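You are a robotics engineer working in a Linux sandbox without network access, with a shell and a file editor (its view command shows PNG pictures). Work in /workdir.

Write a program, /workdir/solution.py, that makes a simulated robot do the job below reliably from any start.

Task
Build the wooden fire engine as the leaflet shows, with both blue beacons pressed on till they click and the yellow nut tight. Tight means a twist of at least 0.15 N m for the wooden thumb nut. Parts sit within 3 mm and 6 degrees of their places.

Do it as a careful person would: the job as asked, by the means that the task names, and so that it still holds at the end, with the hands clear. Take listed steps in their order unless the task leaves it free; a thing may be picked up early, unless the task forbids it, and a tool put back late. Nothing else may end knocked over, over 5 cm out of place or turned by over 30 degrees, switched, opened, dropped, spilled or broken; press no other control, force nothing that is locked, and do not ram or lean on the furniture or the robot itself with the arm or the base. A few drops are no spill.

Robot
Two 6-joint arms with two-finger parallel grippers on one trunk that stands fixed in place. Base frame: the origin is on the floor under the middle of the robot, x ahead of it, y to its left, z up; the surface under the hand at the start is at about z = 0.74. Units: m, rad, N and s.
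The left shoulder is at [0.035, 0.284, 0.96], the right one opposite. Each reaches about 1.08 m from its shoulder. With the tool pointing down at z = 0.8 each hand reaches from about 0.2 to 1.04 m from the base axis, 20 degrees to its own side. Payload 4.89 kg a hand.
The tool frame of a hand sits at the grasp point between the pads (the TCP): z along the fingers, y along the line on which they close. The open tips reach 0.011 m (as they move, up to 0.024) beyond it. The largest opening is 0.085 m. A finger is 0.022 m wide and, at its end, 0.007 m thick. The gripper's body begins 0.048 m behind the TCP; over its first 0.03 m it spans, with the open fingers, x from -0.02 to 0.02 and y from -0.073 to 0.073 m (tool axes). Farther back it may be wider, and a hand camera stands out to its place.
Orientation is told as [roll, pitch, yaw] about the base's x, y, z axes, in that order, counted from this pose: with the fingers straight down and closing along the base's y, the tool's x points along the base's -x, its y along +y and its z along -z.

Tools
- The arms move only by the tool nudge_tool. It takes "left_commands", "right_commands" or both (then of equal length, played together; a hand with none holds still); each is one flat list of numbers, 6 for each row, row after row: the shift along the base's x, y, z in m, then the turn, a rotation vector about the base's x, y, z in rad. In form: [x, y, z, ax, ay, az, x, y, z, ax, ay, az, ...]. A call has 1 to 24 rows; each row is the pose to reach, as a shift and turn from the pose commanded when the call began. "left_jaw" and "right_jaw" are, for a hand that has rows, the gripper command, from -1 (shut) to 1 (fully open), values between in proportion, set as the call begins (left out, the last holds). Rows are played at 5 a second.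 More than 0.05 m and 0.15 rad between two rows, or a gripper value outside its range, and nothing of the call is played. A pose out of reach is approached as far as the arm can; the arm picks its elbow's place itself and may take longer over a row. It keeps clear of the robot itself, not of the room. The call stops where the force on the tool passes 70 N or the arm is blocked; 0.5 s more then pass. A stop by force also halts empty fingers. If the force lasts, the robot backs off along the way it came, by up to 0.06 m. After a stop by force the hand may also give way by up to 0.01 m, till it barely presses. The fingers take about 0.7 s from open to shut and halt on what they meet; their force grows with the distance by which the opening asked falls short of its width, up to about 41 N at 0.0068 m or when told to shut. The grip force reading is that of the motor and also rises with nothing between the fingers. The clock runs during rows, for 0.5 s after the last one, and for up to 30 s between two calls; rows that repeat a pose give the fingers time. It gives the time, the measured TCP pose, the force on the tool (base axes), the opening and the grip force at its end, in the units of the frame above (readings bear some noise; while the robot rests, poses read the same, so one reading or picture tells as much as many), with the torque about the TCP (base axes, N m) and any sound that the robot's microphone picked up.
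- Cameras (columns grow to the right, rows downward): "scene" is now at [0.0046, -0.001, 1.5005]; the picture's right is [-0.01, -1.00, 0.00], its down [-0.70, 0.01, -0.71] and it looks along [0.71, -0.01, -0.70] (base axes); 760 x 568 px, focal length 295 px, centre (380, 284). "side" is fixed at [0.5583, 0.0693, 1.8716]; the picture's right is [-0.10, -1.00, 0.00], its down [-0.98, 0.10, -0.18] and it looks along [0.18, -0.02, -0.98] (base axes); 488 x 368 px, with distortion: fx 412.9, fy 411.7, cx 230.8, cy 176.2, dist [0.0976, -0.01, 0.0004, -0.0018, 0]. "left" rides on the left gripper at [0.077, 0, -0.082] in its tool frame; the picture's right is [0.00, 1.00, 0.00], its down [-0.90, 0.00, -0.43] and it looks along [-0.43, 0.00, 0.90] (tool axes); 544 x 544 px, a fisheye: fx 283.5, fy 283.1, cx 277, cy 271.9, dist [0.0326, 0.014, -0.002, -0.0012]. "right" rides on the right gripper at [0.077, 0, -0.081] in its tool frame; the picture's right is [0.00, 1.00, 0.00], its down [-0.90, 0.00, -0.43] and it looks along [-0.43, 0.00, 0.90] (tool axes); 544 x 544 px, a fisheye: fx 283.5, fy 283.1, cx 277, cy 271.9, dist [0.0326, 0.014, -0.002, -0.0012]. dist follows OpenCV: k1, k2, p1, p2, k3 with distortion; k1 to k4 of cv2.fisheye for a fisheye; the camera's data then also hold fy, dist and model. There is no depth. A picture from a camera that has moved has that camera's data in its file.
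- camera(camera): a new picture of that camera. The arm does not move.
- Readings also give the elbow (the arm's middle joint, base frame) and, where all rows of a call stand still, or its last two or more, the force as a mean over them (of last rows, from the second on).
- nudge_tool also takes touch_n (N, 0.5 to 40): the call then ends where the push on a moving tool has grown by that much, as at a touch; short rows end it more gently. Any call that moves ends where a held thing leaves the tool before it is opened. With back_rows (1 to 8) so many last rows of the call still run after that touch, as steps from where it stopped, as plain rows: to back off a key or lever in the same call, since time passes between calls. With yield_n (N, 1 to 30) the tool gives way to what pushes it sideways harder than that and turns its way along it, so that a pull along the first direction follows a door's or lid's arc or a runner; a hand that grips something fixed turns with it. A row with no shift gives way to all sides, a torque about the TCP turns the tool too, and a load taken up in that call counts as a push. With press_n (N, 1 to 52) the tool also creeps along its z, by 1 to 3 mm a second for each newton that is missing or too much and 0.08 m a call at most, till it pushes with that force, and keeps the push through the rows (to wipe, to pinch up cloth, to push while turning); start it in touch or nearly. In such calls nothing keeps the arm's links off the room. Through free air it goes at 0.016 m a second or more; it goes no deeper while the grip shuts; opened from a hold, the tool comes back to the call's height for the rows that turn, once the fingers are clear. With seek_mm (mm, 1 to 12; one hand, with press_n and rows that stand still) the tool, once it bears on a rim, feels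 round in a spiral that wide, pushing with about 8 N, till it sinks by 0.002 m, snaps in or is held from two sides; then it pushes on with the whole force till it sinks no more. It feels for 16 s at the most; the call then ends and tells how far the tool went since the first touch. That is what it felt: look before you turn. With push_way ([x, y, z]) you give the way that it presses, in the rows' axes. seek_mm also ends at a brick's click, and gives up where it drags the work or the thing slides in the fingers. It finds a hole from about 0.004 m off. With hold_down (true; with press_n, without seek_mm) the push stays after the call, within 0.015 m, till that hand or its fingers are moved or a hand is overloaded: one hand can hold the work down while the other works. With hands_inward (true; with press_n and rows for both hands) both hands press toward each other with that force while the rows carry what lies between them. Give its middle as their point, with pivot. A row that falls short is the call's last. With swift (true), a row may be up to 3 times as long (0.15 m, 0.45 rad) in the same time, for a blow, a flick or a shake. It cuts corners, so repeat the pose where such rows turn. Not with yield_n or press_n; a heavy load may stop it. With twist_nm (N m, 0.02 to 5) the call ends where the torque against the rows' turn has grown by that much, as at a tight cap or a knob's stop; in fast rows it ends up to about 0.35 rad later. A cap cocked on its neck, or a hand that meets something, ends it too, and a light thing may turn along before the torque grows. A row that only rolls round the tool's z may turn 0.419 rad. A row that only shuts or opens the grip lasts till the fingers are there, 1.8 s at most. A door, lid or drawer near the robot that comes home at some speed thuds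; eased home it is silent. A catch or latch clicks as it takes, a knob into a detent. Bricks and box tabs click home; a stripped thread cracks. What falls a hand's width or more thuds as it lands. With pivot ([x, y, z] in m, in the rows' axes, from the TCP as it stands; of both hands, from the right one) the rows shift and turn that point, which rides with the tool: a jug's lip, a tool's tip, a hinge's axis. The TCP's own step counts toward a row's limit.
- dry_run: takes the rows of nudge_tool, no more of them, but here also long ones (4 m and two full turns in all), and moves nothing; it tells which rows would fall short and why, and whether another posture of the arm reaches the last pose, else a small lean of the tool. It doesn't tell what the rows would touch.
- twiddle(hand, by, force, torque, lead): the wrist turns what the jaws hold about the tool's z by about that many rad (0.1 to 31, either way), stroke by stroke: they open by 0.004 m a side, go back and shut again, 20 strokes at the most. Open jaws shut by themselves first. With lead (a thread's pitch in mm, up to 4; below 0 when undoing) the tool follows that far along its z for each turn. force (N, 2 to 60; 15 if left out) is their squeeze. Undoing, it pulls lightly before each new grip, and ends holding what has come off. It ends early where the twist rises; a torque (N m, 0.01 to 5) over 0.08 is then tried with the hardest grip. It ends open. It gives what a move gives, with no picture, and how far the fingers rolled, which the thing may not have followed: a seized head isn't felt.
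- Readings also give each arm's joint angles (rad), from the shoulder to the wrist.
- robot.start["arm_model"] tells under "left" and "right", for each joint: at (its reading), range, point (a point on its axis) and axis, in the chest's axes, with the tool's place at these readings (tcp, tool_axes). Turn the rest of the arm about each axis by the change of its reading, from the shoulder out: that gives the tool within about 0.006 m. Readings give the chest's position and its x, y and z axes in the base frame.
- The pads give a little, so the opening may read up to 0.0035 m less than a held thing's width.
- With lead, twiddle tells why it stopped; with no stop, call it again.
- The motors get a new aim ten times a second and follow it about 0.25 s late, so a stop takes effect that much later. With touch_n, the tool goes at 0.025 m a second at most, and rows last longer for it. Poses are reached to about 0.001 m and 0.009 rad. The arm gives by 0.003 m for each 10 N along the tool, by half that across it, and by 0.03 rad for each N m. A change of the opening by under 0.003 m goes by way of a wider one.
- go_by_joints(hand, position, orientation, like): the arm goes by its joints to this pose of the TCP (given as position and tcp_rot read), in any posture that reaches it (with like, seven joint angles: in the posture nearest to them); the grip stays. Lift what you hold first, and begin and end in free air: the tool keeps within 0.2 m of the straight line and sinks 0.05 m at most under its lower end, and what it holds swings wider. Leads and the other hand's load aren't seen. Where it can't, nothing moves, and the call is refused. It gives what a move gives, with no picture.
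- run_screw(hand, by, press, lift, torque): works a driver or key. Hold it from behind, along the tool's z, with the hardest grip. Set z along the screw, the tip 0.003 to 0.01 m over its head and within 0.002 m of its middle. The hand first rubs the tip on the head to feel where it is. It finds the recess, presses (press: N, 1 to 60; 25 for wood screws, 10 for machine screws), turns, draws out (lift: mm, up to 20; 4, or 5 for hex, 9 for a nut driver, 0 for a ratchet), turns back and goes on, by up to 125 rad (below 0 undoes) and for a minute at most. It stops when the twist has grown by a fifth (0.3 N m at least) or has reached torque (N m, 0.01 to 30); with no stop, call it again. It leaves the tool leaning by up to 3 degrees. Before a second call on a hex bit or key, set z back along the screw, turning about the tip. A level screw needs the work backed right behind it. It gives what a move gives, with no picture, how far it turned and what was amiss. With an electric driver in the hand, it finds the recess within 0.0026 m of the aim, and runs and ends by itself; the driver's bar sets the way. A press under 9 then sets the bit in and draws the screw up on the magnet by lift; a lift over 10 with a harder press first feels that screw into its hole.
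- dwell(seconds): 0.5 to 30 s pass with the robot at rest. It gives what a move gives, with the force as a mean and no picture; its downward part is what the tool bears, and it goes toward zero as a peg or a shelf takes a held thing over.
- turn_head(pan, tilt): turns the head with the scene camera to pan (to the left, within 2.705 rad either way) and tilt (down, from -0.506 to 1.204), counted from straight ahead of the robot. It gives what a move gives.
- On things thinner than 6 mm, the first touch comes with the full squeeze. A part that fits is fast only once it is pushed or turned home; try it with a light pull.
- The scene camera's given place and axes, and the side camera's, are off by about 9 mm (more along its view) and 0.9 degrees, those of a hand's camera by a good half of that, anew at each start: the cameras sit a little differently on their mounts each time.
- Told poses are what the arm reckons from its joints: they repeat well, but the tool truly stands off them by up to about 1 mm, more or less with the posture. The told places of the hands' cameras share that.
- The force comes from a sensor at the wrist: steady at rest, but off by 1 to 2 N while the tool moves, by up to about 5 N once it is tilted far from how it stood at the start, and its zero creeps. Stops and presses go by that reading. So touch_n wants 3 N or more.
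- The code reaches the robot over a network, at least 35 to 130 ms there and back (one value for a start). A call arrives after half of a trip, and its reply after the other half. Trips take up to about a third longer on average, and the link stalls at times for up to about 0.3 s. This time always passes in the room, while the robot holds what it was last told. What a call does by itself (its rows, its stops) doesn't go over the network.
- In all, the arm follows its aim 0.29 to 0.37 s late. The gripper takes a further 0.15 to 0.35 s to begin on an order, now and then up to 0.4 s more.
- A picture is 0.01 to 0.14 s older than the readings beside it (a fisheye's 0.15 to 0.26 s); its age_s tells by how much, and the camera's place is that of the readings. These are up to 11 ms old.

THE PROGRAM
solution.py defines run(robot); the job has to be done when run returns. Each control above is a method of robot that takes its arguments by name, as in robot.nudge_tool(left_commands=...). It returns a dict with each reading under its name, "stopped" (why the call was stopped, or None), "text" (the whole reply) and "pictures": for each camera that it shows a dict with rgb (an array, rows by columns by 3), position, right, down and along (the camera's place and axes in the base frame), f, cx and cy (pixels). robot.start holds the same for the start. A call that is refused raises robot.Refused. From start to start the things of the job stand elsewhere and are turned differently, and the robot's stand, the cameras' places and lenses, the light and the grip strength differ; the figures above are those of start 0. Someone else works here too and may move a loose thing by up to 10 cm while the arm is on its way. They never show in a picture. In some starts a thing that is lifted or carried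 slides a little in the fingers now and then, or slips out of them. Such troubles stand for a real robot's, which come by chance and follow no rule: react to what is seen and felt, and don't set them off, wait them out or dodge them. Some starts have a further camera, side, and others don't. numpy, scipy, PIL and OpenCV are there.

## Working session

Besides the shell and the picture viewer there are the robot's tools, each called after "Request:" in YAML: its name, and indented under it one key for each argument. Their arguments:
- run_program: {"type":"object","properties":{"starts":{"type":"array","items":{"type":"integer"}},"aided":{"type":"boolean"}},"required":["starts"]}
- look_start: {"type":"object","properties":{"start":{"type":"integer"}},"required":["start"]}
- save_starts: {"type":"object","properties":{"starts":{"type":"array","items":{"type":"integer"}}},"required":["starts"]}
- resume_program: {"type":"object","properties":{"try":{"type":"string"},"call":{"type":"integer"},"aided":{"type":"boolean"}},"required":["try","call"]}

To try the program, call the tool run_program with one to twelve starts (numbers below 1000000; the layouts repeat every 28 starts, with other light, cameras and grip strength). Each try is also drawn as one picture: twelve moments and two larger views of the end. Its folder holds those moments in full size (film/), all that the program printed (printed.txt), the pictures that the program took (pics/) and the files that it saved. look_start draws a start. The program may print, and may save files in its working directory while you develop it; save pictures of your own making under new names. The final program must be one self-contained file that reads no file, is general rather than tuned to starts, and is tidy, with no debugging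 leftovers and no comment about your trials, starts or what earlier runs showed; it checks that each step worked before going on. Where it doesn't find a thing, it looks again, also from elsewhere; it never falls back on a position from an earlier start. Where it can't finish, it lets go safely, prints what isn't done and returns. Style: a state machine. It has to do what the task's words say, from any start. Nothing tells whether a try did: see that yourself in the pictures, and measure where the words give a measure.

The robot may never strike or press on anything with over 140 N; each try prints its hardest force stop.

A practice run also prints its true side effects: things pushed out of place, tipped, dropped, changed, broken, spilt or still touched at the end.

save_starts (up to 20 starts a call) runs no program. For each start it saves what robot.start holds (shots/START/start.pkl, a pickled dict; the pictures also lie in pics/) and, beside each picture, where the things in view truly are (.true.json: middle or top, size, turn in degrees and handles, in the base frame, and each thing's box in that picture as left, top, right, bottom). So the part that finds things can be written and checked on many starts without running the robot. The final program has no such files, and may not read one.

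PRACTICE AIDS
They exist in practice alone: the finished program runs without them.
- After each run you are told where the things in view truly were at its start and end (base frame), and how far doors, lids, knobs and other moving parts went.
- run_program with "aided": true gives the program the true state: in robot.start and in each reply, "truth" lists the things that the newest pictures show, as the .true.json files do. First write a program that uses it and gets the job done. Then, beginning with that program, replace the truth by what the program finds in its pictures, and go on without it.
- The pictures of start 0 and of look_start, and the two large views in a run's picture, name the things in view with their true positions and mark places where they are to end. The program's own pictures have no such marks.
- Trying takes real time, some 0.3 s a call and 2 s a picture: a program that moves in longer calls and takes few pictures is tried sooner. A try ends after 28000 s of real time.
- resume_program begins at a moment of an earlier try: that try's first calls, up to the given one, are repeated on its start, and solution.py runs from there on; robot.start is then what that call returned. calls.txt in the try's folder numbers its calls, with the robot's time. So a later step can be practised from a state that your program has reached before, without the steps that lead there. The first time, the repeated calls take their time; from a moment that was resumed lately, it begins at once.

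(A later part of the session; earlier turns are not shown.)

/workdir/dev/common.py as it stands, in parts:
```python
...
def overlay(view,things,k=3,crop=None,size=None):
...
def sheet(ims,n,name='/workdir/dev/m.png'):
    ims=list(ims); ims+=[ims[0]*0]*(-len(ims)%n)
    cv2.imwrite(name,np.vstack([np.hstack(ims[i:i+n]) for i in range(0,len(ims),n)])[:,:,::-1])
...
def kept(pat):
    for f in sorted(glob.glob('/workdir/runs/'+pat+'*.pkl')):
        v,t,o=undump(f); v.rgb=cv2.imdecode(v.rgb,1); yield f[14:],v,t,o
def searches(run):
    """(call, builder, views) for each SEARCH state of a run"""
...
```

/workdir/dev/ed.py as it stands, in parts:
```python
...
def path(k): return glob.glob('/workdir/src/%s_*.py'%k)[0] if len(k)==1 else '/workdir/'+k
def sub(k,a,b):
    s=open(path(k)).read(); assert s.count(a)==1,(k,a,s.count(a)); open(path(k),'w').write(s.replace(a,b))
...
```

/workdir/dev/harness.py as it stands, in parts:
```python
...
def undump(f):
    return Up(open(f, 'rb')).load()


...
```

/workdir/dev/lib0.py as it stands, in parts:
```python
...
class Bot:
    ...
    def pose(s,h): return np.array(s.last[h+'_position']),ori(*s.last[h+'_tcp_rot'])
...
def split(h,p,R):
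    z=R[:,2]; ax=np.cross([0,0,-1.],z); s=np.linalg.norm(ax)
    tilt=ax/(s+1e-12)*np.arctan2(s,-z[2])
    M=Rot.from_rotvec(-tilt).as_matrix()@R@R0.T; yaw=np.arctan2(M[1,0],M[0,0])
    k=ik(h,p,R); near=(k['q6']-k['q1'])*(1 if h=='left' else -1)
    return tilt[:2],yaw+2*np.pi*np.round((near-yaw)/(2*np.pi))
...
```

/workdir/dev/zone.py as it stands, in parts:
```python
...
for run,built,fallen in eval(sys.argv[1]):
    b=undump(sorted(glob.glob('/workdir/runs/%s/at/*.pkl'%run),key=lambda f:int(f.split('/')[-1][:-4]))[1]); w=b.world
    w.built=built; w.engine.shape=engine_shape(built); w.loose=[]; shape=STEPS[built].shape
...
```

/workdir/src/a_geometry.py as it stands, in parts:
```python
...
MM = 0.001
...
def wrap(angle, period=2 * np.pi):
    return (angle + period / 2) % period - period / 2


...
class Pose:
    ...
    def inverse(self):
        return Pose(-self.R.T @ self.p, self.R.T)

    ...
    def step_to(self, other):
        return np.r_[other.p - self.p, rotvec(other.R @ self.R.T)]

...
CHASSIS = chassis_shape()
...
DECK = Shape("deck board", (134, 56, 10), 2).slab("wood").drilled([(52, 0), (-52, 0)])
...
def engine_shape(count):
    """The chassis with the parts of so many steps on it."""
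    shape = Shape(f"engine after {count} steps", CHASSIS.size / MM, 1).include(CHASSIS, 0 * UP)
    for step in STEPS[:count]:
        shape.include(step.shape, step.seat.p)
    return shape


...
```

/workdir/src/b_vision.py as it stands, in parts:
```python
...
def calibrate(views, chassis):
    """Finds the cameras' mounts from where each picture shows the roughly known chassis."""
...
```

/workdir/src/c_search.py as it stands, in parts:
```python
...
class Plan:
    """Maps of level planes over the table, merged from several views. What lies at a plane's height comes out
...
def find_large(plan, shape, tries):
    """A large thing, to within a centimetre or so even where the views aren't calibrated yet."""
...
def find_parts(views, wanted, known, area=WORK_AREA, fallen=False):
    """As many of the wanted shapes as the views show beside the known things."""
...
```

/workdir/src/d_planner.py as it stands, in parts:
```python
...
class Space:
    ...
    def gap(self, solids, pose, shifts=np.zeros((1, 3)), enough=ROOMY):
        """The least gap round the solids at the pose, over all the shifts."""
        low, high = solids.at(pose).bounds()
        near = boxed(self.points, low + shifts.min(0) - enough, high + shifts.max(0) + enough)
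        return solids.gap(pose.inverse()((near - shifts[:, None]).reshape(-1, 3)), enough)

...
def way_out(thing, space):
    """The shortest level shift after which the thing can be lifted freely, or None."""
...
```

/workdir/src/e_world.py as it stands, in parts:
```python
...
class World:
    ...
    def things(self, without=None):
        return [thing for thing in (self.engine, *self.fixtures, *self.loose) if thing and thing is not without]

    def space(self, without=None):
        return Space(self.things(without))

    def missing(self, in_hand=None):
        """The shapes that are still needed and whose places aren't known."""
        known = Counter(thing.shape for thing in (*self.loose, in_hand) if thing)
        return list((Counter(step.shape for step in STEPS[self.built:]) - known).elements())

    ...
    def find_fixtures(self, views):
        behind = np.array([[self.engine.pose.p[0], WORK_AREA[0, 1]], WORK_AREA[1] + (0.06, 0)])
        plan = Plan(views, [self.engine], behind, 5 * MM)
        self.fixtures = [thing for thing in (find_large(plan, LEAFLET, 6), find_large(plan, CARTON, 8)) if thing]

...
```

```bash
cd /workdir; cat src/e_world.py; cat dev/harness.py dev/common.py dev/ed.py; cat lg; ls dev runs
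```

```text
# --------------------------------------------------------------------------------------- what is on the table

EASY = 3.5  # a transfer that costs no more than this is taken without a look for a better way


class World:
    """Where everything is believed to be, and what follows from that."""

    def __init__(self):
        self.built = 0        # how many of the steps are done
        self.engine = None    # the chassis with what is on it
        self.fixtures = []    # the leaflet and the carton
        self.loose = []       # the parts that lie on the table
        self.table = None     # the corners of a stretch that is known to be table

    def things(self, without=None):
        return [thing for thing in (self.engine, *self.fixtures, *self.loose) if thing and thing is not without]

    def space(self, without=None):
        return Space(self.things(without))

    def missing(self, in_hand=None):
        """The shapes that are still needed and whose places aren't known."""
        known = Counter(thing.shape for thing in (*self.loose, in_hand) if thing)
        return list((Counter(step.shape for step in STEPS[self.built:]) - known).elements())

    def beacons(self):
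        """The tops of the beacons that have been put on."""
        return [self.engine.pose(step.seat(UP * BEACON.size[2])) for step in STEPS[:self.built] if step.shape is BEACON]

    def advance(self):
        self.built += 1
        self.engine.shape = engine_shape(self.built)

    def find_fixtures(self, views):
        behind = np.array([[self.engine.pose.p[0], WORK_AREA[0, 1]], WORK_AREA[1] + (0.06, 0)])
        plan = Plan(views, [self.engine], behind, 5 * MM)
        self.fixtures = [thing for thing in (find_large(plan, LEAFLET, 6), find_large(plan, CARTON, 8)) if thing]

    def mark_table(self):
        points = np.vstack([thing.pose(thing.shape.cloud) for thing in (self.engine, *self.loose)])
        self.table = cv2.convexHull((points[:, :2] / MM).astype(np.float32))

    def track(self, views, thing, screens=()):
        """Follows a thing that may have shifted a little on the table. False if the views don't show it there.

        screens: further things that may hide some of it.
        """
        others, anchor = [*self.things(thing), *screens], settled(thing)
        trial, prior = Thing(thing.shape, anchor), ANYHOW if thing.propped else ON_TABLE
        fit(views, trial, others, prior)
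        moved = Thing(thing.shape, slide(views, trial, others, 0.012, 0.0015, np.radians([-4, -2, 0, 2, 4]))[1])
        fit(views, moved, others, prior, anchor=anchor)
        ratings = [rate(views, trial, others), rate(views, moved, others) - 0.05]
        log("  track", thing.shape.name, np.round(ratings, 2), thing.pose.step_to(trial.pose) * 1000)  # DEV
        if max(ratings) < SURE:
            return False
        pose = (trial, moved)[np.argmax(ratings)].pose
        thing.pose = pose if thing.shape.turns or anchor.tilt > 0.01 else Pose(pose.p, anchor.R)
        return True

    def gone(self, views, things):
        """Those of the things that the views ought to show and don't."""
        lost = []
        for thing in things:
            good = [view for view in nearest_views(views, thing) if plainly_shown(view, thing, self.things(thing))]
            if good and not self.track(good, thing):
                lost.append(thing)
        return lost

    def find_engine(self, views, area):
        """Finds the engine in the area if it has moved, and tells whether its place is known."""
        if not self.gone(views, [self.engine]):
            return True
        before = self.engine
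        self.engine = find_large(Plan(views, self.things(before), area, 5 * MM), before.shape, 3)
        if self.engine and self.track(nearest_views(views, self.engine), self.engine):
            return True
        self.engine = before
        return False

    def update(self, views, area, in_hand):
        """Finds in the area what has moved or is missing, and tells whether the engine's place is known."""
        lost = self.gone(views, self.loose)
        self.loose = [thing for thing in self.loose if thing not in lost]
        if not self.find_engine(views, area):
            return False
        if views and self.missing(in_hand):
            self.take_in(views, find_parts(views, self.missing(in_hand), self.things(), area, fallen=True))
            wanted = STEPS[self.built].shape
            if wanted in self.missing(in_hand) and (stray := find_stray(views, wanted, self.things(), area)):
                self.take_in(views, [stray])
                self.loose += [thing for thing in lost if thing.shape in self.missing(in_hand)  # hidden under it
                               and stray.solids.gap(thing.pose(thing.shape.cloud), 0.01) < 0.01]
        return True

    def take_in(self, views, found):
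        for thing in found:
            flip = rests(thing.shape)[-1] if upside_down(views, thing, self.things()) else UPRIGHT
            thing.pose = plainest(thing.shape, thing.pose @ flip)
            self.loose.append(thing)

    def guided(self, views):
        """The engine's pose, trimmed so that the next step's dowels are just where the views show them."""
        guides = Thing(STEPS[self.built].guides, self.engine.pose)
        stack = [Thing(step.shape, self.engine.pose @ step.seat.raised(-2 * MM)) for step in STEPS[:self.built]]
        fit(views, guides, stack, stiffness((0.3, 0.3, 0.1), (0.01, 0.01, 0.1)), (3, 2))
        log("  guides", (guides.pose(STEPS[self.built].tips) - self.engine.pose(STEPS[self.built].tips)).ravel() * 1000, "z %.1f" % ((self.engine.pose.p[2] - TABLE) * 1000), [len(v.trace(guides, v.blockers(stack)).points) for v in views], "%.2f" % agreement(views, guides, stack)[0])  # DEV
        centre, R = STEPS[self.built].tips.mean(0), spin(guides.pose.yaw)
        return Pose(guides.pose(centre) - R @ centre, R)

    def on_seat(self, views, step, height=0.0):
        """The pose of the step's part if the views show it at that height over its seat, else None."""
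        others = [Thing(other.shape, self.engine.pose @ other.seat.raised(-2 * MM))
                  for other in STEPS[:self.built] if other is not step]
        seat = self.engine.pose @ step.seat.raised(height)
        part = Thing(step.shape, seat)
        if step.shape is NUT:
            seat = part.pose = slide(views, part, others, MM, MM, np.radians(np.arange(0, 60, 3)))[1]
        fit(views, part, others, stiffness((1, 1, 1), (0.5, 0.5, 2)))
        error = seat.step_to(part.pose)
        log("  on seat", step.shape.name, error * 1000, np.round(agreement(views, part, others), 2))  # DEV
        in_place = np.linalg.norm(error[:3]) < 3 * MM and np.linalg.norm(error[3:]) < np.radians(6)
        return part.pose if in_place and rate(views, part, others) > SURE else None

    def seated(self, views, height):
        """Follows the engine, and tells the pose of the next step's part if it is on it, else None."""
        step = STEPS[self.built]
        if views and self.track(views, self.engine, [Thing(step.shape, self.engine.pose @ step.seat.raised(height))]):
            return self.on_seat(views, step, height)
        return None

    def goal_for(self, hand, job, held, goals, sink=0.03, surcharge=0.0):
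        """The best of the goals for the job's part as it is now held, or None."""
        if not goals:
            return None
        grasp = job.grasp._replace(tool=held.inverse())
        costs = strains(hand, goals, [grasp.tool], sink)[0] + surcharge
        costs += [0.5 * abs(wrap(goal.yaw - job.goal.yaw)) for goal in goals]
        return best_goal(hand, grasp, goals, costs, sink, self.space())[1]

    def seats(self):
        """The poses in which the next step's part sits right."""
        step = STEPS[self.built]
        return [self.engine.pose @ step.seat @ turn for turn in symmetries(step.shape)]

    def spots(self, thing, rest=UPRIGHT):
        """Poses for the thing on free stretches of the table, and a cost for each. Cheapest are those between the
        robot and the engine, which both hands reach with ease."""
        grid = level_grid(WORK_AREA, 0.02, TABLE).reshape(-1, 3)
        inside = np.array([cv2.pointPolygonTest(self.table, tuple(point[:2] / MM), True) * MM for point in grid])
        grid = grid[inside > (np.abs(rest.R[:2]) @ thing.shape.size).max() / 2 - 0.01]
        handy = self.engine.pose.p * (1, 0.5, 1) - (0.16, 0, 0)
        taken = cKDTree(self.space(thing).points[::3, :2])
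        rim = rest(thing.shape.edges[::len(thing.shape.edges) // 24, :3])
        count = 8 if thing.shape.turns in (1, 2) else 12
        poses, costs = [], []
        for R in (spin(self.engine.pose.yaw + 2 * np.pi * k / count) for k in range(count)):
            room = taken.query((grid[:, None] + rim @ R.T)[..., :2], distance_upper_bound=0.08)[0].min(1)
            cost = 3 * ramp(room, 0.075, 0.018) + np.linalg.norm(grid - handy, axis=1) / 0.25
            cost[room < 0.018] = np.inf
            for _ in range(5):
                if cost.min(initial=np.inf) < np.inf:
                    place = grid[cost.argmin()]
                    poses.append(Pose(place, R) @ rest)
                    costs.append(cost.min())
                    cost[np.linalg.norm(grid - place, axis=1) < 0.08] = np.inf
        return poses, np.array(costs) - min(costs, default=0)

    def to_seat(self, thing):
        return plan_transfer(thing, self.space(thing), self.seats(), STEPS[self.built].entries.max(), exact=True)

    def to_spot(self, thing):
        poses, costs = self.spots(thing)
        return plan_transfer(thing, self.space(thing), poses, surcharge=costs)

    def detour(self, mover, part, rest=UPRIGHT):
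        """A transfer that leaves the mover in that rest on a free spot, after which the part gets to its seat; and
        before it the cost of that way."""
        home, best, last = (mover.pose, mover.propped), (np.inf, None), mover is part and rest is UPRIGHT
        poses, costs = self.spots(mover, rest)
        for _ in range(3 if mover is part else 1):
            job = plan_transfer(mover, self.space(mover), poses, surcharge=costs)
            if job is None:
                break
            mover.pose, mover.propped = job.goal, False
            onward = self.to_seat(part)
            further = onward.cost if onward else np.inf if last else self.detour(part, part)[0] + 1
            mover.pose, mover.propped = home
            own = job.cost - costs[poses.index(job.goal)]
            best = min(best, (max(own, further) + 1, job), key=lambda option: option[0])
            if further < max(own, EASY - 1):
                break
            costs += [np.array_equal(pose.p, job.goal.p) + 2 * np.array_equal(pose.R, job.goal.R) for pose in poses]
        return best

    def tow(self, part):
        """The shortest tow of the engine after which a part that lies close by it can be picked up, or None."""
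        if Space([self.engine]).gap(part.shape.solids, part.pose, enough=0.1) >= 0.1:
            return None
        grid = itertools.product(np.arange(-6, 7) * 0.03, np.arange(-5, 6) * 0.02, [0])
        shifts = [shift for shift in np.array(list(grid)) @ spin(self.engine.pose.yaw).T if shift[0] < 0.045]
        space = self.space(self.engine)
        for shift in sorted(shifts, key=np.linalg.norm):
            job = plan_tow(self.engine, shift, space)
            if job and plan_transfer(part, Space([Thing(self.engine.shape, job.goal), *self.fixtures]), most=EASY / 2):
                return job
        return None

    def shut_in(self):
        """The parts that would be hard to pick up once the next step is done, and are less so now."""
        grown = Thing(engine_shape(self.built + 1), self.engine.pose)
        needed = [step.shape for step in STEPS[self.built + 1:]]
        for thing in self.loose:
            if thing.shape in needed and grown.solids.gap(thing.middle[None], 0.25) < 0.25:
                now, later = Space([self.engine, *self.fixtures]), Space([grown, *self.fixtures])
                job = not plan_transfer(thing, later, most=EASY) and plan_transfer(thing, now)
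                if job and not plan_transfer(thing, later, most=job.cost + 0.5):
                    yield thing

    def next_job(self):
        """The transfer that serves the next step best, or None; and whether it ends on the engine."""
        parts = [thing for thing in self.loose if thing.shape is STEPS[self.built].shape]
        parts = [part for part in parts if part.propped] or parts
        for thing in self.shut_in():
            if thing in parts and len(parts) > 1:
                parts = [thing]
            elif job := self.to_spot(thing):
                return job, False
        options = [(np.inf, None, False)] + [(job.cost, job, True) for job in map(self.to_seat, parts) if job]
        detours = [(part, part, UPRIGHT) for part in parts]
        detours += [(part, part, rest) for part in parts for rest in side_rests(part.shape)
                    if rest_of(part) is not UPRIGHT]
        detours += [(thing, part, rest_of(thing)) for part in parts for thing in self.loose
                    if thing is not part and Space([thing]).gap(part.shape.solids, part.pose, enough=0.05) < 0.05]
        for detour in detours:
            if min(option[0] for option in options) > EASY:
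                options.append((*self.detour(*detour), False))
        _, job, seating = min(options, key=lambda option: option[0])
        return job or self.tow(parts[0]), seating


# ---- development harness
import pickle, time, os, sys
np.set_printoptions(precision=2, suppress=True, linewidth=200)
SHAPES = {s.name: s for s in (*(st.shape for st in STEPS), CHASSIS, LEAFLET, CARTON)}
SPY = None
Thing.propped = False
Grasp.__new__.__defaults__ = (None, None)


class Spy:
    """Counts and logs the calls."""
    def __init__(self, robot, n=0):
        self.r, self.n, self.start, self.Refused, self.truth = robot, n, robot.start, robot.Refused, robot.start.get('truth')
        self.f = open('log.txt', 'w'); self.pics = 0
        global SPY; SPY = self
    def __getattr__(self, name):
        def call(**kw):
            r = getattr(self.r, name)(**kw); self.n += 1
            if r.get('truth'): self.truth = r['truth']
            if name == 'camera':
                self.pics += 1; log('#%d camera %s' % (self.n, kw['camera'])); return r
            hs = [h for h in HANDS if h + '_commands' in kw or kw.get('hand') == h] or HANDS
            extra = {k: v for k, v in r.items() if not k.startswith(('left', 'right', 'chest', 'head', 'stopped')) and k not in ('text', 'clock', 'truth', 'pictures', 'stopped')}
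            for h in hs:
                log('#%d %.1f %s rows%d' % (self.n, r['clock'], h[0], len(kw.get(h + '_commands', [])) // 6), {k: (round(v, 3) if isinstance(v, float) else v) for k, v in kw.items() if 'commands' not in k} or '',
                    r[h + '_position'], r[h + '_tcp_rot'], 'M' if h + '_mean force' in r else 'F', r.get(h + '_mean force', r[h + '_contact_force']), 'T', r[h + '_ft_torque'], 'w', r[h + '_width'], r[h + '_gripper_force'], (r['stopped'] or '')[:75], extra or '')
            return r
        return call


def log(*a):
    if SPY: print(*a, file=SPY.f, flush=True)
    elif os.environ.get('V'): print(*a)


class Pk(pickle.Pickler):
    def persistent_id(self, o):
        if isinstance(o, Shape): return ('s', o.name)
        if isinstance(o, Spy): return ('r', '')
        if isinstance(o, State): return ('e', o.name)
        if isinstance(o, type) and globals().get(o.__name__) is o and o.__module__ == Pose.__module__: return ('c', o.__name__)


class Up(pickle.Unpickler):
    def persistent_load(self, k):
        if k[0] == 'e': return State[k[1]]
        return (SHAPES.get(k[1]) or engine_shape(int(k[1].split()[2]))) if k[0] == 's' else globals().get('SPY') if k[0] == 'r' else globals()[k[1]]


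def dump(o, f):
    with open(f, 'wb') as g: Pk(g).dump(o)


def undump(f):
    return Up(open(f, 'rb')).load()


def keep(view, tag, thing, others):
    import copy
    v = copy.copy(view); v.rgb = cv2.imencode('.png', view.rgb)[1]
    os.makedirs('views', exist_ok=True)
    dump((v, thing, others), 'views/%03d_%s_%s.pkl' % (SPY.n, tag, thing.shape.name.split()[-1]))



TRUE = {'fire engine chassis':CHASSIS,'cab block':CAB,'cab wall':WALL,'cab roof':ROOF,'firefighter figure':FIGURE,'water tank block':TANK,'locker block':LOCKER,'deck board':DECK,'ladder rest':REST,'turntable ring':RING,'toy ladder':LADDER,'hose reel':REEL,'blue beacon':BEACON,'wooden thumb nut':NUT}
BRIEF = []


def trace_state(b, state):
    log('==', state.name, 'step', b.world.built + 1, 'cpu %.0f' % time.process_time())
    os.makedirs('at', exist_ok=True)
    b.resume, st = state, b.rig.state
    b.rig.state = {k: v for k, v in st.items() if k != 'pictures'}
    dump(b, 'at/%d.pkl' % SPY.n); b.rig.state = st


def report_survey(b):
    log('missing', [s.name for s in b.world.missing(b.load)], [(t.shape.name, t.pose.p * 1000, round(np.degrees(t.pose.yaw)), round(np.degrees(t.pose.tilt))) for t in b.world.things()])
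    BRIEF.extend('propped:%s/%d' % (t.shape.name, np.degrees(t.pose.tilt)) for t in b.world.loose if t.propped)
    if len(b.world.fixtures) < 2: BRIEF.append('fixtures%s' % [t.shape.name for t in b.world.fixtures])
    if b.world.missing(b.load): BRIEF.append('missing%s' % [s.name for s in b.world.missing(b.load)])


def report_job(b):
    j = b.job
    log('JOB', j.thing.shape.name, j.hand, 'seat' if b.seating else 'spot', 'cost %.1f' % j.cost, 'lean/cant', np.degrees(np.arcsin((j.source @ j.grasp.tool).R[2, :2])), 'tool', j.grasp.tool.p * 1000, 'twist %.0f' % np.degrees(np.linalg.norm(j.grasp.tool.step_to(j.grasp.start)[3:])), 'open %.3f' % j.opening, 'slide', j.slide * 1000, 'goal', j.goal.p)
    if not b.seating: BRIEF.append('>' + j.thing.shape.name.split()[-1])


def report_hand(b, before):
    if not SPY.truth: return
    t = Thing(b.load.shape, b.tool @ b.held)
    c = [x for x in SPY.truth if TRUE.get(x['name']) is t.shape and np.linalg.norm(x['centre'] - t.middle) < .03]
    for x in c[:1]:
        e = (x['centre'] - t.middle) * 1000; e0 = (x['centre'] - Thing(t.shape, b.tool @ before).middle) * 1000
        log('  truly', e0.round(1), '->', e.round(1), 'tilt', x['tilt'], '%.1f' % np.degrees(t.pose.tilt))
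        if max(np.abs(e0).max(), np.abs(e).max()) > 2 or x['tilt'] > 1: BRIEF.append('slid%s%s/%d' % (e0.round().astype(int), e.round().astype(int), x['tilt']))


def report_lower(b):
    BRIEF.append('%d:%.0f' % (b.world.built + 1, b.height() * 1000))


def report_check(b, views):
    w = b.world; t = Thing(b.step.shape, w.engine.pose @ b.step.seat)
    keep(views[0], 'built', t, w.things())
    if SPY.truth: log([(x['name'], x['centre'], x['yaw'], x['tilt'], x['foot_top_z']) for x in SPY.truth if np.linalg.norm(x['centre'] - t.middle) < .012 or 'chassis' in x['name']])


def verdict(T):
    cab, deck = [[np.array(x['centre']) for x in T if x['name'] == n] for n in ('cab block', 'hose reel')]
    ch = [x for x in T if 'chassis' in x['name']][0]
    P = Pose([*ch['centre'][:2], TABLE], spin(np.radians(ch['yaw']))) @ Pose([.0035, 0, 0]); worst = []
    for st in STEPS:
        m = Thing(st.shape, P @ st.seat).middle
        c = min([(np.linalg.norm(x['centre'] - m) * 1000, x['tilt'], abs(np.degrees(wrap(np.radians(x['yaw'] - ch['yaw']), 2 * np.pi / st.shape.turns))) if st.shape.turns in (1, 2) else 0) for x in T if TRUE.get(x['name']) is st.shape], default=(-1, 0, 0))
        worst.append(c)
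    BRIEF.append('VERDICT mm,tilt,yaw %s unseen %d' % (np.max(worst, 0).round(1), sum(c[0] < 0 for c in worst)))


def resumed(robot, run, n):
    Spy(robot, n); b = undump('/workdir/runs/%s/at/%d.pkl' % (run, n)); b.rig.state = robot.start
    for k, v in dict(seen=None, turned=0.0, tight=False).items(): b.__dict__.setdefault(k, v)
    b.rig.__dict__.setdefault('clicks', len(b.world.beacons()))
    return b


def run(robot):
    b = resumed(robot, *RESUME) if RESUME else Builder(Spy(robot))
    try:
        b.run()
        if SPY.truth: verdict(SPY.camera(camera='scene')['truth'])
    finally: print(' '.join(BRIEF), 'cpu %.0f' % time.process_time())


RESUME = None
import glob,pickle,time,os,sys
os.chdir("/workdir")
for f in sorted(glob.glob('/workdir/src/[a-y]_*.py')): exec(compile(open(f).read(),f,'exec'))
np.set_printoptions(precision=2,suppress=True,linewidth=200)
NAMES={'fire engine chassis':CHASSIS,'cab block':CAB,'cab wall':WALL,'cab roof':ROOF,'firefighter figure':FIGURE,'water tank block':TANK,'locker block':LOCKER,'deck board':DECK,'ladder rest':REST,'turntable ring':RING,'toy ladder':LADDER,'hose reel':REEL,'blue beacon':BEACON,'wooden thumb nut':NUT}
def truth(T):
    out=[]
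    for t in T:
        s=NAMES[t['name']]; P=Pose([*t['centre'][:2],TABLE],spin(np.radians(t['yaw'])))
        if s is CHASSIS: P=P@Pose([0.0035,0,0])
        out.append(Thing(s,P))
    return out
def load(f):
    S=pickle.load(open(f,'rb')); T=S[0]['truth'] if '004' not in f else S[-1]['truth']
    m={h:Pose() for h in HANDS}; V=[]
    for s in S:
        if s['tag']=='leaf': continue
        h=s['cam']; L=s['last']
        tool=Pose(L[h+'_position'],Rotation.from_euler('xyz',L[h+'_tcp_rot']).as_matrix()@np.diag([-1.,1,-1]))
        p=s['pic']
        if not m[h].p.any(): m[h]=tool.inverse()@Pose(p['position'],rotation(rotvec(np.c_[p['right'],p['down'],p['along']])))
        v=View(s['pic'],h,tool,L[h+'_width'],m); v.tag=s['tag']; V.append(v)
    return V,truth(T)
def overlay(view,things,k=3,crop=None,size=None):
    im=cv2.resize(view.rgb,None,fx=k,fy=k,interpolation=cv2.INTER_CUBIC)
    for t in things:
        tr=view.trace(t,view.blockers([o for o in things if o is not t],0.0005))
        for u in tr.pixels: cv2.circle(im,tuple(np.round(((u+.5)*k-.5)*16).astype(int).tolist()),16,(0,255,0),-1,cv2.LINE_AA,4)
    if crop is not None:
        u=(view.project(crop[0])+.5)*k; r=int(crop[1]*283/np.linalg.norm(crop[0]-view.camera.p)*k)
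        im=cv2.getRectSubPix(im,(2*r,2*r),(float(u[0]),float(u[1])))
    return cv2.resize(im,(size,size),interpolation=cv2.INTER_AREA) if size else im
def sheet(ims,n,name='/workdir/dev/m.png'):
    ims=list(ims); ims+=[ims[0]*0]*(-len(ims)%n)
    cv2.imwrite(name,np.vstack([np.hstack(ims[i:i+n]) for i in range(0,len(ims),n)])[:,:,::-1])
def loadcal():
    for f,(m,sl,ps) in pickle.load(open('/workdir/dev/cal.pkl','rb')).items():
        V,T=load(f)
        for h in HANDS: V[0].mounts[h]=Pose(*m[h])
        for v,s in zip(V,sl): v.slack=Pose(*s)
        for t,s in zip(T,ps): t.pose=Pose(*s)
        yield f,V,T
def layout(s):
    import json
    T={}
    for c in ['scene','side','left','right']:
        try: d=json.load(open(f'/workdir/shots/{s}/pics/000_{c}.true.json'))
        except: continue
        for t in d['things']: T[(t['name'],tuple(t['centre']))]=t
    T=truth(T.values()); ch=[t for t in T if t.shape is CHASSIS][0]
    loose=[t for t in T if t is not ch]
    x=max([1.02]+[t.pose.p[0]+t.shape.size[:2].max()/2+.005 for t in loose if abs(t.pose.p[1]-ch.pose.p[1])<.23])
    return ch,loose,[Thing(LEAFLET,Pose([x,ch.pose.p[1],TABLE]))]
def lean_of(g): return int(round(np.degrees(np.arcsin(g.tool.R[2,0]))))
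exec(open('/workdir/dev/harness.py').read())
def kept(pat):
    for f in sorted(glob.glob('/workdir/runs/'+pat+'*.pkl')):
        v,t,o=undump(f); v.rgb=cv2.imdecode(v.rgb,1); yield f[14:],v,t,o
def searches(run):
    """(call, builder, views) for each SEARCH state of a run"""
    import re,json
    from PIL import Image
    d='/workdir/runs/'+run; n=0; last={}; cur=None
    calls=re.findall(r'#(\d+) camera',open(d+'/log.txt').read())
    files=sorted((f for f in glob.glob(d+'/pics/*.png') if '/000_' not in f),key=lambda f:int(f.split('/')[-1].split('_')[0]))
    F=dict(zip(map(int,calls),files[-len(calls):]))
    for l in open(d+'/log.txt'):
        if l.startswith('=='):
            if cur and cur[2]: yield cur
            cur=(n,undump(d+'/at/%d.pkl'%n),[]) if 'SEARCH' in l and os.path.exists(d+'/at/%d.pkl'%n) else None
        m=re.match(r'#(\d+) camera (\w+)',l)
        if m:
            n=int(m[1]); h=m[2]
            if cur and h in HANDS:
                p=json.load(open(F[n][:-3]+'json')); p['rgb']=np.array(Image.open(F[n]).convert('RGB'))
                cur[2].append(View(p,h,*last[h],cur[1].rig.mounts))
            continue
        m=re.match(r'#(\d+) [\d.]+ ([lr]) rows\d+ (?:\{.*?\})? ?(\[.*?\]) (\[.*?\]).* w ([-\d.]+)',l)
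        if m:
            n=int(m[1]); last['left' if m[2]=='l' else 'right']=(Pose(eval(m[3]),Rotation.from_euler('xyz',eval(m[4])).as_matrix()@DOWN),float(m[5]))
import glob
def path(k): return glob.glob('/workdir/src/%s_*.py'%k)[0] if len(k)==1 else '/workdir/'+k
def sub(k,a,b):
    s=open(path(k)).read(); assert s.count(a)==1,(k,a,s.count(a)); open(path(k),'w').write(s.replace(a,b))
def span(k,a,b,new):
    """replace from the start of a up to (not including) b"""
    s=open(path(k)).read(); assert s.count(a)==1,(k,a,s.count(a)); i=s.index(a); j=s.index(b,i+1) if b else len(s); open(path(k),'w').write(s[:i]+new+s[j:])
#!/bin/bash
# lg RUN STEP : compact log of one step
awk -v s=$2 '/^== /{on=($4==s)} on' /workdir/runs/$1*/log.txt | sed -E 's/ T \[[^]]*\]//; s/stopped in row ([0-9]+) \((left|right) hand\): the force on the tool changed.{0,20}/TOUCH\1/; s/ cpu [0-9]+//; s/ +/ /g; s/\[ /[/g; s/,//g'
dev:
a.txt
b.txt
cal.pkl
cal.py
cam.py
case0.pkl
case1.pkl
case2.pkl
case3.pkl
case4.pkl
case5.pkl
case6.pkl
cases.py
common.py
det.py
drop.py
e1.py
e2.py
e3.py
ed.py
faces.py
faces2.py
hand.py
harness.py
lay.png
layouts.py
leaf0.png
leaf1.png
leaf2.png
lib0.py
m.png
m2.png
mont.py
ov.py
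p1.txt
p2.txt
plan.py
prof.out
refind.py
resid.py
show.py
stray.py
stray0.pkl
stray2.pkl
stray3.pkl
strayplan.py
t.py
tr.py
updown.py
x.py
x1.py
x2.py
zone.py

runs:
003_start0
004_start0
005_start3
006_start29
006_start36
006_start39
006_start40
006_start41
006_start43
006_start47
006_start51
006_start52
006_start55
007_start26
008_start26
009_start26
010_start26
011_start26
012_start26
013_start26
014_start26
014_start3
015_start26
016_start26
017_start26
018_start26
018_start3
019_start26
020_start112
020_start113
020_start114
020_start116
020_start117
020_start118
020_start119
020_start120
020_start121
020_start122
020_start123
020_start124
021_start142
021_start145
021_start149
021_start151
021_start153
021_start154
021_start155
021_start156
021_start157
022_start145
023_start142
024_start158
024_start159
024_start160
024_start161
024_start162
024_start163
025_start161
026_start161
027_start164
027_start165
027_start167
027_start177
027_start186
027_start187
027_start188
027_start190
```

```bash
cd /workdir; cat dev/det.py dev/refind.py dev/strayplan.py dev/drop.py
```

```text
from common import *
ims=[]
for f in sorted(glob.glob('runs/006*/shots.pkl')):
    V,T=load(f); t0=time.time(); S=[v for v in V if v.tag=='survey']
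    ch=find_chassis(S); e0=ch.pose.step_to(T[0].pose)*1000
    t1=time.time(); calibrate(V,ch); t2=time.time()
    F=find_parts(V,list(STOCK),[ch]); t3=time.time()
    def good(t): return any(o.shape is t.shape and np.linalg.norm(o.pose.p-t.pose.p)<0.005 and (not t.shape.turns or abs(wrap(o.pose.yaw-t.pose.yaw,2*np.pi/t.shape.turns))<0.1) for o in T)
    print(f,e0[[0,1,5]],'%.1f %.1f %.1f'%(t1-t0,t2-t1,t3-t2),len(F),'bad',[(t.shape.name,round(t.rating,2),t.pose.p) for t in F if not good(t)])
    print('   low',[(t.shape.name,round(float(t.rating),2)) for t in F[-4:]],'false',[(t.shape.name,round(float(r),2)) for r,t in sorted(find_parts.trials,key=lambda x:-x[0]) if not good(t)][:5])
    e,c=Plan(S,[ch]+F).level(0); im=np.dstack([c[...,1]+np.linalg.norm(e,axis=2),c[...,5]*0.6,c[...,4]*0.6]); ims.append((im.clip(0,1)*255).astype(np.uint8)[::-1,::-1])
sheet(ims[:6],2)
from common import *
for run in sys.argv[1:]:
    seen=set(); out=[]
    for n,b,V in searches(run):
        w=b.world; key=(w.built,len(V)>6)
        if key in seen or (len(V)<7 and np.linalg.norm((b.doubts[-1]-w.engine.pose.p)[:2])>.14): continue
        seen.add(key); area=WORK_AREA if len(V)>6 else b.doubts[-1][:2]+[[-.22],[.22]]
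        t0=time.time(); old=w.engine.pose
        t=find_large(Plan(V,w.things(w.engine),area,5*MM),w.engine.shape,3)
        if t: w.engine=t
        ok=t and w.track(nearest_views(V,t),t)
        out.append('%d%s:%s'%(w.built,'G' if len(V)>6 else 'L','%.2f/%d'%(find_large.score,np.linalg.norm(t.pose.p-old.p)*1000)+('' if ok else ' FAIL') if t else 'NONE'))
    print(run,out,'%.0fs'%(time.time()-t0),flush=True)
from cases import *
for k in map(int,sys.argv[1:]):
    S,shape,c=case(k)
    n,b,V=S[0]; t0=time.time(); w=b.world
    w.update(V,b.doubts[-1][:2]+[[-.22],[.22]],None)
    print('case',k,[s.name for s in w.missing()],[(t.shape.name,(t.middle-c)*1000,round(np.degrees(t.pose.tilt)),t.propped) for t in w.loose if t.shape is shape],'%.0fs'%(time.time()-t0))
    dump(b,'/workdir/dev/case%d.pkl'%k)
    b.job,b.seating=w.next_job(); os.environ['V']='1'
    if b.job: report_job(b)
    del os.environ['V']; print('%.0fs'%(time.time()-t0),flush=True)


# ---- practice only: lets go of the load at random moments, to exercise the recovery
_travel = Builder.travel
DROPS = Counter(); RNG = np.random.default_rng()
def travel(self, pose, **options):
    if self.held and self.resume in (State.CARRY,) and DROPS[self.world.built] < 1 and RNG.random() < P_DROP[self.world.built >= 6]:
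        way = route(self.hand, self.tool, pose, self.body, self.world.space(self.load), True)
        if way and len(way) > 5:
            DROPS[self.world.built] += 1
            k = int(RNG.integers(1, len(way) + 1))
            self.rig.play(self.hand, way[:k])
            at = (self.tool @ self.held).p
            self.rig.play(self.hand, (way[k:] + way[-1:] * 3)[:3], width=self.job.grasp.width + 0.004)
            self.rig.play(self.hand, [self.tool] * 8, width=0)
            T = SPY.camera(camera='scene').get('truth') or []
            c = sorted([x for x in T if TRUE.get(x['name']) is self.load.shape], key=lambda x: np.linalg.norm(x['centre'] - at))
            E = self.world.engine.pose.inverse()
            print('DROP', self.load.shape.name, (E(at) * 1000).astype(int), '->', [((E(np.array(x['centre'])) * 1000).astype(int).tolist(), x['tilt']) for x in c], '#%d' % SPY.n)
            raise PartLost
    return _travel(self, pose, **options)
Builder.travel = travel
P_DROP = 0.08, 0.55
```

```bash
cd /workdir; export OMP_NUM_THREADS=1
python - <<'E'
import sys; sys.path.insert(0,'dev')
from ed import *
sub('dev/common.py','def searches(run):','def searches(run,state="SEARCH"):')
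sub('dev/common.py',"if 'SEARCH' in l and","if state in l and")
E
cat > dev/survey.py <<'E'
from common import *
for run in sys.argv[1:]:
    try: n,b,V=next(searches(run,'SURVEY'))
    except Exception as e: print(run,'skip',repr(e)); continue
    ns=sorted(int(f.split('/')[-1][:-4]) for f in glob.glob('runs/%s/at/*.pkl'%run)); ref=undump('runs/%s/at/%d.pkl'%(run,ns[1])).world
    t0=time.process_time(); w=b.world
    ch=find_large(Plan(V[:14],[],cell=5*MM),engine_shape(0),3); s=find_large.score
    if not ch: print(run,'NO CHASSIS'); continue
    e0=ch.pose.step_to(ref.engine.pose)*1000
    calibrate(V,ch); w.engine=ch; w.find_fixtures(V)
    w.loose=find_parts(V,w.missing(),w.things())
    def err(t): return min([np.linalg.norm(o.middle-t.middle)*1000+(abs(wrap(o.pose.yaw-t.pose.yaw,2*np.pi/t.shape.turns))*50 if t.shape.turns else 0) for o in ref.things() if o.shape is t.shape],default=999)
    print(run,len(V),'ch %.2f'%s,e0[[0,1,5]].round(),'fix',[(t.shape.name[:4],round(err(t))) for t in w.fixtures],len(ref.fixtures),'parts',len(w.loose),'maxerr %.1f'%max(map(err,w.loose)),'low',[(t.shape.name,round(float(t.rating),2)) for t in w.loose[-2:]],'%.0fs'%(time.process_time()-t0),flush=True)
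E
cd dev; R=$(ls ../runs | grep -E '^02[0147]_'); A=$(echo "$R" | awk 'NR%2==0'); B=$(echo "$R" | awk 'NR%2==1')
(python survey.py $A > a.txt 2>&1 &); timeout 570 python survey.py $B > b.txt 2>&1; cat a.txt b.txt
```

```text
020_start113 20 ch 0.48 [ -6.   1. -18.] fix [('leaf', 0), ('cart', 0)] 2 parts 15 maxerr 2.1 low [('nut', 0.81), ('locker', 0.76)] 34s
020_start116 20 ch 0.44 [  5.   3. -10.] fix [('leaf', 0), ('cart', 0)] 2 parts 15 maxerr 0.5 low [('nut', 0.81), ('firefighter', 0.81)] 33s
020_start118 20 ch 0.49 [-3.  3. 19.] fix [('leaf', 1), ('cart', 0)] 2 parts 15 maxerr 0.9 low [('ladder rest', 0.83), ('nut', 0.81)] 33s
020_start120 20 ch 0.49 [  0.  -7. -16.] fix [('leaf', 0), ('cart', 0)] 2 parts 15 maxerr 0.9 low [('nut', 0.82), ('locker', 0.79)] 31s
020_start122 20 ch 0.53 [ -0.   1. -16.] fix [('leaf', 0), ('cart', 0)] 2 parts 15 maxerr 0.8 low [('locker', 0.83), ('nut', 0.82)] 31s
020_start124 20 ch 0.49 [ -6.   6. -14.] fix [('leaf', 1), ('cart', 0)] 2 parts 15 maxerr 1.2 low [('firefighter', 0.79), ('cab wall', 0.79)] 32s
021_start145 20 ch 0.50 [-0.  1. 19.] fix [('leaf', 1), ('cart', 0)] 2 parts 15 maxerr 0.8 low [('ladder rest', 0.8), ('nut', 0.76)] 33s
021_start151 20 ch 0.53 [ 4.  5. -1.] fix [('leaf', 7), ('cart', 0)] 2 parts 15 maxerr 0.8 low [('locker', 0.8), ('firefighter', 0.76)] 32s
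021_start154 20 ch 0.39 [ 9. -2.  6.] fix [('leaf', 1), ('cart', 0)] 2 parts 15 maxerr 2.2 low [('nut', 0.78), ('locker', 0.71)] 32s
021_start156 20 ch 0.48 [ 2. -6. 19.] fix [('leaf', 0), ('cart', 0)] 2 parts 15 maxerr 0.7 low [('locker', 0.82), ('firefighter', 0.79)] 29s
024_start158 20 ch 0.49 [  2.   2. -13.] fix [('leaf', 1), ('cart', 0)] 2 parts 15 maxerr 0.7 low [('locker', 0.84), ('nut', 0.83)] 26s
024_start160 20 ch 0.37 [10. -2. 20.] fix [('leaf', 0), ('cart', 0)] 2 parts 15 maxerr 1.2 low [('locker', 0.77), ('nut', 0.76)] 26s
024_start162 20 ch 0.44 [-0. -3. 18.] fix [('leaf', 0), ('cart', 0)] 2 parts 15 maxerr 0.6 low [('ladder', 0.84), ('locker', 0.77)] 28s
027_start164 20 ch 0.50 [-2.  3. 11.] fix [('leaf', 0), ('cart', 0)] 2 parts 15 maxerr 0.9 low [('hose reel', 0.75), ('locker', 0.71)] 26s
027_start167 20 ch 0.51 [6. 0. 1.] fix [('leaf', 0), ('cart', 0)] 2 parts 15 maxerr 0.8 low [('nut', 0.8), ('locker', 0.79)] 26s
027_start186 20 ch 0.53 [  1.   2. -14.] fix [('leaf', 0), ('cart', 0)] 2 parts 15 maxerr 1.0 low [('nut', 0.83), ('firefighter', 0.81)] 27s
027_start188 20 ch 0.47 [ -0.   3. -16.] fix [('leaf', 0), ('cart', 0)] 2 parts 15 maxerr 1.0 low [('locker', 0.8), ('nut', 0.78)] 27s
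020_start112 20 ch 0.50 [ 6.  3. 10.] fix [('leaf', 1), ('cart', 0)] 2 parts 15 maxerr 1.0 low [('firefighter', 0.84), ('nut', 0.82)] 35s
020_start114 20 ch 0.48 [ 4. -3. 19.] fix [('leaf', 1), ('cart', 0)] 2 parts 15 maxerr 0.7 low [('nut', 0.77), ('firefighter', 0.76)] 33s
020_start117 20 ch 0.44 [ -0.  -5. -15.] fix [('leaf', 0), ('cart', 0)] 2 parts 15 maxerr 0.7 low [('ladder rest', 0.81), ('nut', 0.81)] 33s
020_start119 20 ch 0.47 [-2. -3. 19.] fix [('leaf', 0), ('cart', 0)] 2 parts 15 maxerr 0.7 low [('nut', 0.81), ('turntable ring', 0.7)] 31s
020_start121 20 ch 0.44 [  6.  -3. -15.] fix [('leaf', 0), ('cart', 0)] 2 parts 15 maxerr 1.1 low [('turntable ring', 0.77), ('nut', 0.75)] 30s
020_start123 20 ch 0.47 [-0. -1. -1.] fix [('leaf', 7), ('cart', 0)] 2 parts 15 maxerr 0.9 low [('cab wall', 0.81), ('locker', 0.8)] 32s
021_start142 20 ch 0.47 [ -2.   1. -16.] fix [('leaf', 1), ('cart', 0)] 2 parts 15 maxerr 1.0 low [('firefighter', 0.8), ('nut', 0.75)] 33s
021_start149 20 ch 0.48 [-2.  3. 20.] fix [('leaf', 0), ('cart', 0)] 2 parts 15 maxerr 0.8 low [('turntable ring', 0.82), ('nut', 0.79)] 32s
021_start153 20 ch 0.49 [ -2.   5. -16.] fix [('leaf', 1), ('cart', 0)] 2 parts 15 maxerr 0.6 low [('locker', 0.78), ('firefighter', 0.78)] 32s
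021_start155 20 ch 0.47 [-1. -3. 17.] fix [('leaf', 1), ('cart', 0)] 2 parts 15 maxerr 0.6 low [('firefighter', 0.79), ('locker', 0.78)] 30s
021_start157 20 ch 0.41 [-0.  7.  8.] fix [('leaf', 0), ('cart', 0)] 2 parts 15 maxerr 1.0 low [('firefighter', 0.79), ('ladder rest', 0.78)] 26s
024_start159 20 ch 0.38 [ -4.  -0. -16.] fix [('leaf', 1), ('cart', 0)] 2 parts 15 maxerr 0.7 low [('firefighter', 0.79), ('locker', 0.78)] 26s
024_start161 20 ch 0.50 [ -2.  -0. -15.] fix [('leaf', 1), ('cart', 0)] 2 parts 15 maxerr 0.7 low [('firefighter', 0.7), ('locker', 0.68)] 28s
024_start163 20 ch 0.38 [-4.  0. 14.] fix [('leaf', 1), ('cart', 0)] 2 parts 15 maxerr 0.6 low [('cab wall', 0.8), ('ladder rest', 0.79)] 26s
027_start165 20 ch 0.49 [ -4.   3. -16.] fix [('leaf', 1), ('cart', 0)] 2 parts 15 maxerr 0.9 low [('firefighter', 0.8), ('ladder rest', 0.7)] 26s
027_start177 20 ch 0.54 [  6.  -6. -15.] fix [('leaf', 0), ('cart', 0)] 2 parts 15 maxerr 0.9 low [('ladder rest', 0.84), ('nut', 0.8)] 26s
027_start187 20 ch 0.44 [ -4.  -3. -16.] fix [('leaf', 1), ('cart', 0)] 2 parts 15 maxerr 0.7 low [('firefighter', 0.79), ('locker', 0.75)] 27s
```

```bash
cd /workdir; ./lg 027_start186 8 | grep -nE '^==|JOB|SETBACK|truly|in hand' | cut -c1-200 | head -50
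```

```text
1:== CHOOSE step 8
2:JOB locker right seat cost 2.1 lean/cant [20.01 -0. ] tool [-3.38 0. 45.55] twist 0 open 0.067 slide [3.86 -1.04 0. ] goal [0.89 -0.15 0.78]
3:== APPROACH step 8
8:== GRASP step 8
14:== CARRY step 8
19:== RECOVER step 8
21:SETBACK the locker slipped out of the fingers
22:== SEARCH step 8
36:== CHOOSE step 8
37:JOB locker right spot cost 1.6 lean/cant [29.76 7. ] tool [-14.7 -1.37 -4.42] twist 0 open 0.067 slide [0. 0. 0.] goal [0.73 0.01 0.77]
38:== APPROACH step 8
44:== GRASP step 8
49:== SET_DOWN step 8
57:== CHOOSE step 8
58:JOB locker left spot cost 0.9 lean/cant [45. 0.] tool [-0.91 -0. 22.7 ] twist 0 open 0.072 slide [0. 0. 0.] goal [0.74 0.06 0.74]
59:== APPROACH step 8
66:== GRASP step 8
72:== SET_DOWN step 8
79:== CHOOSE step 8
80:JOB locker right seat cost 0.3 lean/cant [5. 0.] tool [3.46 -0. 34.87] twist 0 open 0.072 slide [0. 0. 0.] goal [0.89 -0.15 0.78]
81:== APPROACH step 8
89:== GRASP step 8
94:== CARRY step 8
96:== ALIGN step 8
98: in hand [0.82 0.79 0.79 0.18 0.17 0.18 0.15 0.16] [-0.36 0.47 -0.06 0.09 0.23 0.05]
99: truly [0.2 0.1 -0.2] -> [0.6 -0.3 -0.2] tilt 0 0.2
104: in hand [0.47 0.5 0.52 0.51 0.48 0.16 0.13 0.09] [-0.15 0.04 2.18 0.01 8.58 -0.01]
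105: truly [0.6 -0.2 -1.1] -> [0.7 -0.3 1.1] tilt 3 0.5
109:== LOWER step 8
272:== RELEASE step 8
276:== CHECK step 8
288:SETBACK the locker isn't on its seat
289:== SEARCH step 8
305:== SEARCH step 8
346:SETBACK the engine isn't to be seen
347:== SEARCH step 8
388:SETBACK the engine isn't to be seen
389:== SEARCH step 8
430:SETBACK the engine isn't to be seen
431:== SEARCH step 8
472:SETBACK the engine isn't to be seen
473:== SEARCH step 8
514:SETBACK the engine isn't to be seen
515:== SEARCH step 8
556:SETBACK the engine isn't to be seen
557:== SEARCH step 8
598:SETBACK the engine isn't to be seen
599:== FINISH step 8
```

```bash
cd /workdir; ./lg 027_start187 9 | grep -nE '^==|JOB|SETBACK|stray|camera' | cut -c1-200 | head -50
```

```text
1:== CHOOSE step 9
2:JOB deck board right seat cost 0.0 lean/cant [10. 0.] tool [-1.16 0. 23.8 ] twist 0 open 0.072 slide [0. 0. 0.] goal [0.87 -0.13 0.81]
3:== APPROACH step 9
5:#317 camera right
7:== GRASP step 9
12:== CARRY step 9
16:#325 camera scene
17:== RECOVER step 9
19:SETBACK the deck board slipped out of the fingers
20:== SEARCH step 9
23:#329 camera right
25:#331 camera right
27:#333 camera right
29:#335 camera right
42: stray deck board 0.54
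43: stray deck board 0.54
44: stray deck board 0.86
46:== CHOOSE step 9
47:SETBACK no hand gets at the deck board
48:== SEARCH step 9
51:#338 camera right
53:#340 camera right
55:#342 camera right
57:#344 camera right
66:== CHOOSE step 9
67:SETBACK no hand gets at the deck board
68:== SEARCH step 9
71:#347 camera right
73:#349 camera right
75:#351 camera right
77:#353 camera right
86:== CHOOSE step 9
87:SETBACK no hand gets at the deck board
88:== SEARCH step 9
91:#356 camera right
93:#358 camera right
95:#360 camera right
97:#362 camera right
105:== CHOOSE step 9
106:SETBACK no hand gets at the deck board
107:== SEARCH step 9
110:#365 camera right
112:#367 camera right
114:#369 camera right
116:#371 camera right
125:== CHOOSE step 9
126:SETBACK no hand gets at the deck board
127:== SEARCH step 9
130:#374 camera right
132:#376 camera right
```

```bash
cd /workdir; ./lg 027_start186 8 | sed -n '96,272p' | grep -E '^ (h|gave|guides|entry|track)' | cut -c1-80 | paste -sd'|' | cut -c1-3500
```

```text
 track engine after 7 steps [0.87 0.82] [-1.2 0.84 -0.17 -0.28 -0.28 -2.55]| guides [0.08 -0.23 -0.01 0.08 -0.23 -0.01] z -0.0 [65] 0.61| guides [0.07 -0.21 -0.01 0.07 -0.21 -0.01] z -0.0 [65 48] 0.66| entry error [0.13 -0.3 0.17 -0.85 -6.83 3.74]| h 85.0 [-0.01 -0.02 0. ] 0.01| h 84.1 [0.04 0. -0. ] 0.01| h 82.6 [0.06 0. -0. ] 0.01| h 82.1 [0.02 0.02 -0. ] 0.01| h 80.9 [0.01 -0.02 0. ] 0.01| h 80.4 [-0.09 0.11 -0.01] 0.02| h 47.6 [-0.26 0.48 0.19] 0.02| h 46.6 [-0.45 0.63 0.44] 0.01| gave [1.11 1.21 0.52] 0.01| gave [-0.19 1.29 0.68] 0.02| h 45.8 [-0.13 1.17 2.68] 0.01| gave [-0.21 1.14 1.22] 0.00| gave [-0.41 1.25 0.55] 0.01| h 45.3 [-0.21 1.13 2.36] 0.01| gave [-0.28 1.19 0.85] 0.01| gave [-0.32 1.27 0.46] 0.01| h 44.4 [-0.26 1.14 2.57] 0.01| gave [-0.2 1.26 0.75] -0.00| gave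 [-0.41 1.13 0.15] -0.00| h 43.8 [-0.43 1.07 0.47] 0.01| gave [-0.45 1.29 0.4 ] 0.01| gave [1.21 0.77 0.24] -0.01| h 43.0 [-0.18 0.88 0.19] 0.00| gave [-0.13 1. 0.34] -0.00| gave [-0.36 1.32 0.69] 0.00| h 42.6 [-0.44 1.04 0.55] 0.01| gave [-0.43 1.12 0.44] 0.01| gave [-0.09 1. 0.56] 0.00| h 41.9 [-0.44 0.71 0.25] 0.01| gave [1.25 0.73 0.42] -0.02| gave [-0.04 1.24 1.2 ] 0.00| h 40.6 [-0.25 0.9 1.08] 0.01| gave [-0.24 1.05 1.35] 0.02| gave [-0.25 1.05 1.1 ] 0.02| h 40.1 [-0.26 0.76 0.98] 0.01| gave [-0.22 0.94 0.81] 0.00| gave [-0.21 0.73 0.45] -0.00| h 39.1 [-0.2 0.64 0.34] 0.01| gave [-0.22 0.88 0.56] -0.00| gave [-0.39 0.76 0.25] 0.01| h 37.9 [-0.15 0.58 -0.4 ] 0.02| h 36.4 [-0.21 0.63 0.14] 0.01| gave [1.38 0.55 0.69] -0.02| gave [-0.93 0.79 -0.17] 0.03| h 35.2 [-0.29 0.49 -0.43] 0.02| h 34.1 [-0.42 0.43 -0.18] 0.03| gave [1.38 0.17 -0.21] -0.03| gave [-1.19 0.71 -0.04] 0.02| h 32.8 [-0.3 0.54 0.13] 0.01| gave [-0.29 0.52 0.4 ] 0.01| h 24.4 [0.05 1.11 2.6 ] -0.01| gave [-0.12 0.67 0.96] 0.00| gave [-0.26 0.72 0.52] 0.02| h 23.4 [0.08 0.96 2.97] 0.02| gave [0.03 0.93 3.41] 0.02| gave [-0.08 0.66 1.31] 0.01| h 22.8 [0.05 0.78 2.88] 0.01| gave [0.11 0.75 1.09] 0.01| gave [-0.21 0.56 0.89] 0.00| h 21.3 [0.07 0.8 2.74] 0.00| gave [0.09 0.88 2.55] 0.01| gave [0.01 0.67 0.85] 0.01| h 20.7 [0.08 0.84 2.65] 0.00| gave [2.44 1.08 2.54] -0.10| gave [-1.94 1.4 1.54] 0.08| h 19.6 [-1.45 0.98 0.69] 0.05| gave [0.49 -0. 0.03] -0.02| h 1.7 [-0.22 0.17 0.29] 0.02| h 0.6 [-0.01 0.2 0.07] 0.01| h 0.4 [0.03 0.97 1.82] 0.02| h 0.4 [0.22 0.98 2.56] -0.00
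```

```bash
cd /workdir/dev; export OMP_NUM_THREADS=1; cat > x.py <<'E'
from common import *
S=list(searches('027_start187'))
n,b,V=[s for s in S if s[1].world.built==8][1]
w=b.world; t=[t for t in w.loose if t.shape is DECK][0]
print(n,t.pose.p,t.pose.R, w.engine.pose.inverse()(t.middle))
sheet([overlay(v,[t],2,(t.middle,.13),420) for v in V]+[overlay(v,[tt],2,(tt.middle,.06),420) for f,v,tt,o in list(kept('027_start186/views/*entry_locker'))[-1:]+list(kept('027_start186/views/*lookout_locker'))[-1:]],3)
print(way_out(t,w.space(t)), w.space(t).gap(t.shape.solids,t.pose))
E
python x.py
```

```text
335 [ 0.78 -0.24  0.75] [[-0.61 -0.69  0.39]
 [ 0.79 -0.53  0.31]
 [-0.    0.49  0.87]] [ 0.12 -0.09  0.02]
[0. 0. 0.] 0.0005807542390778853
```

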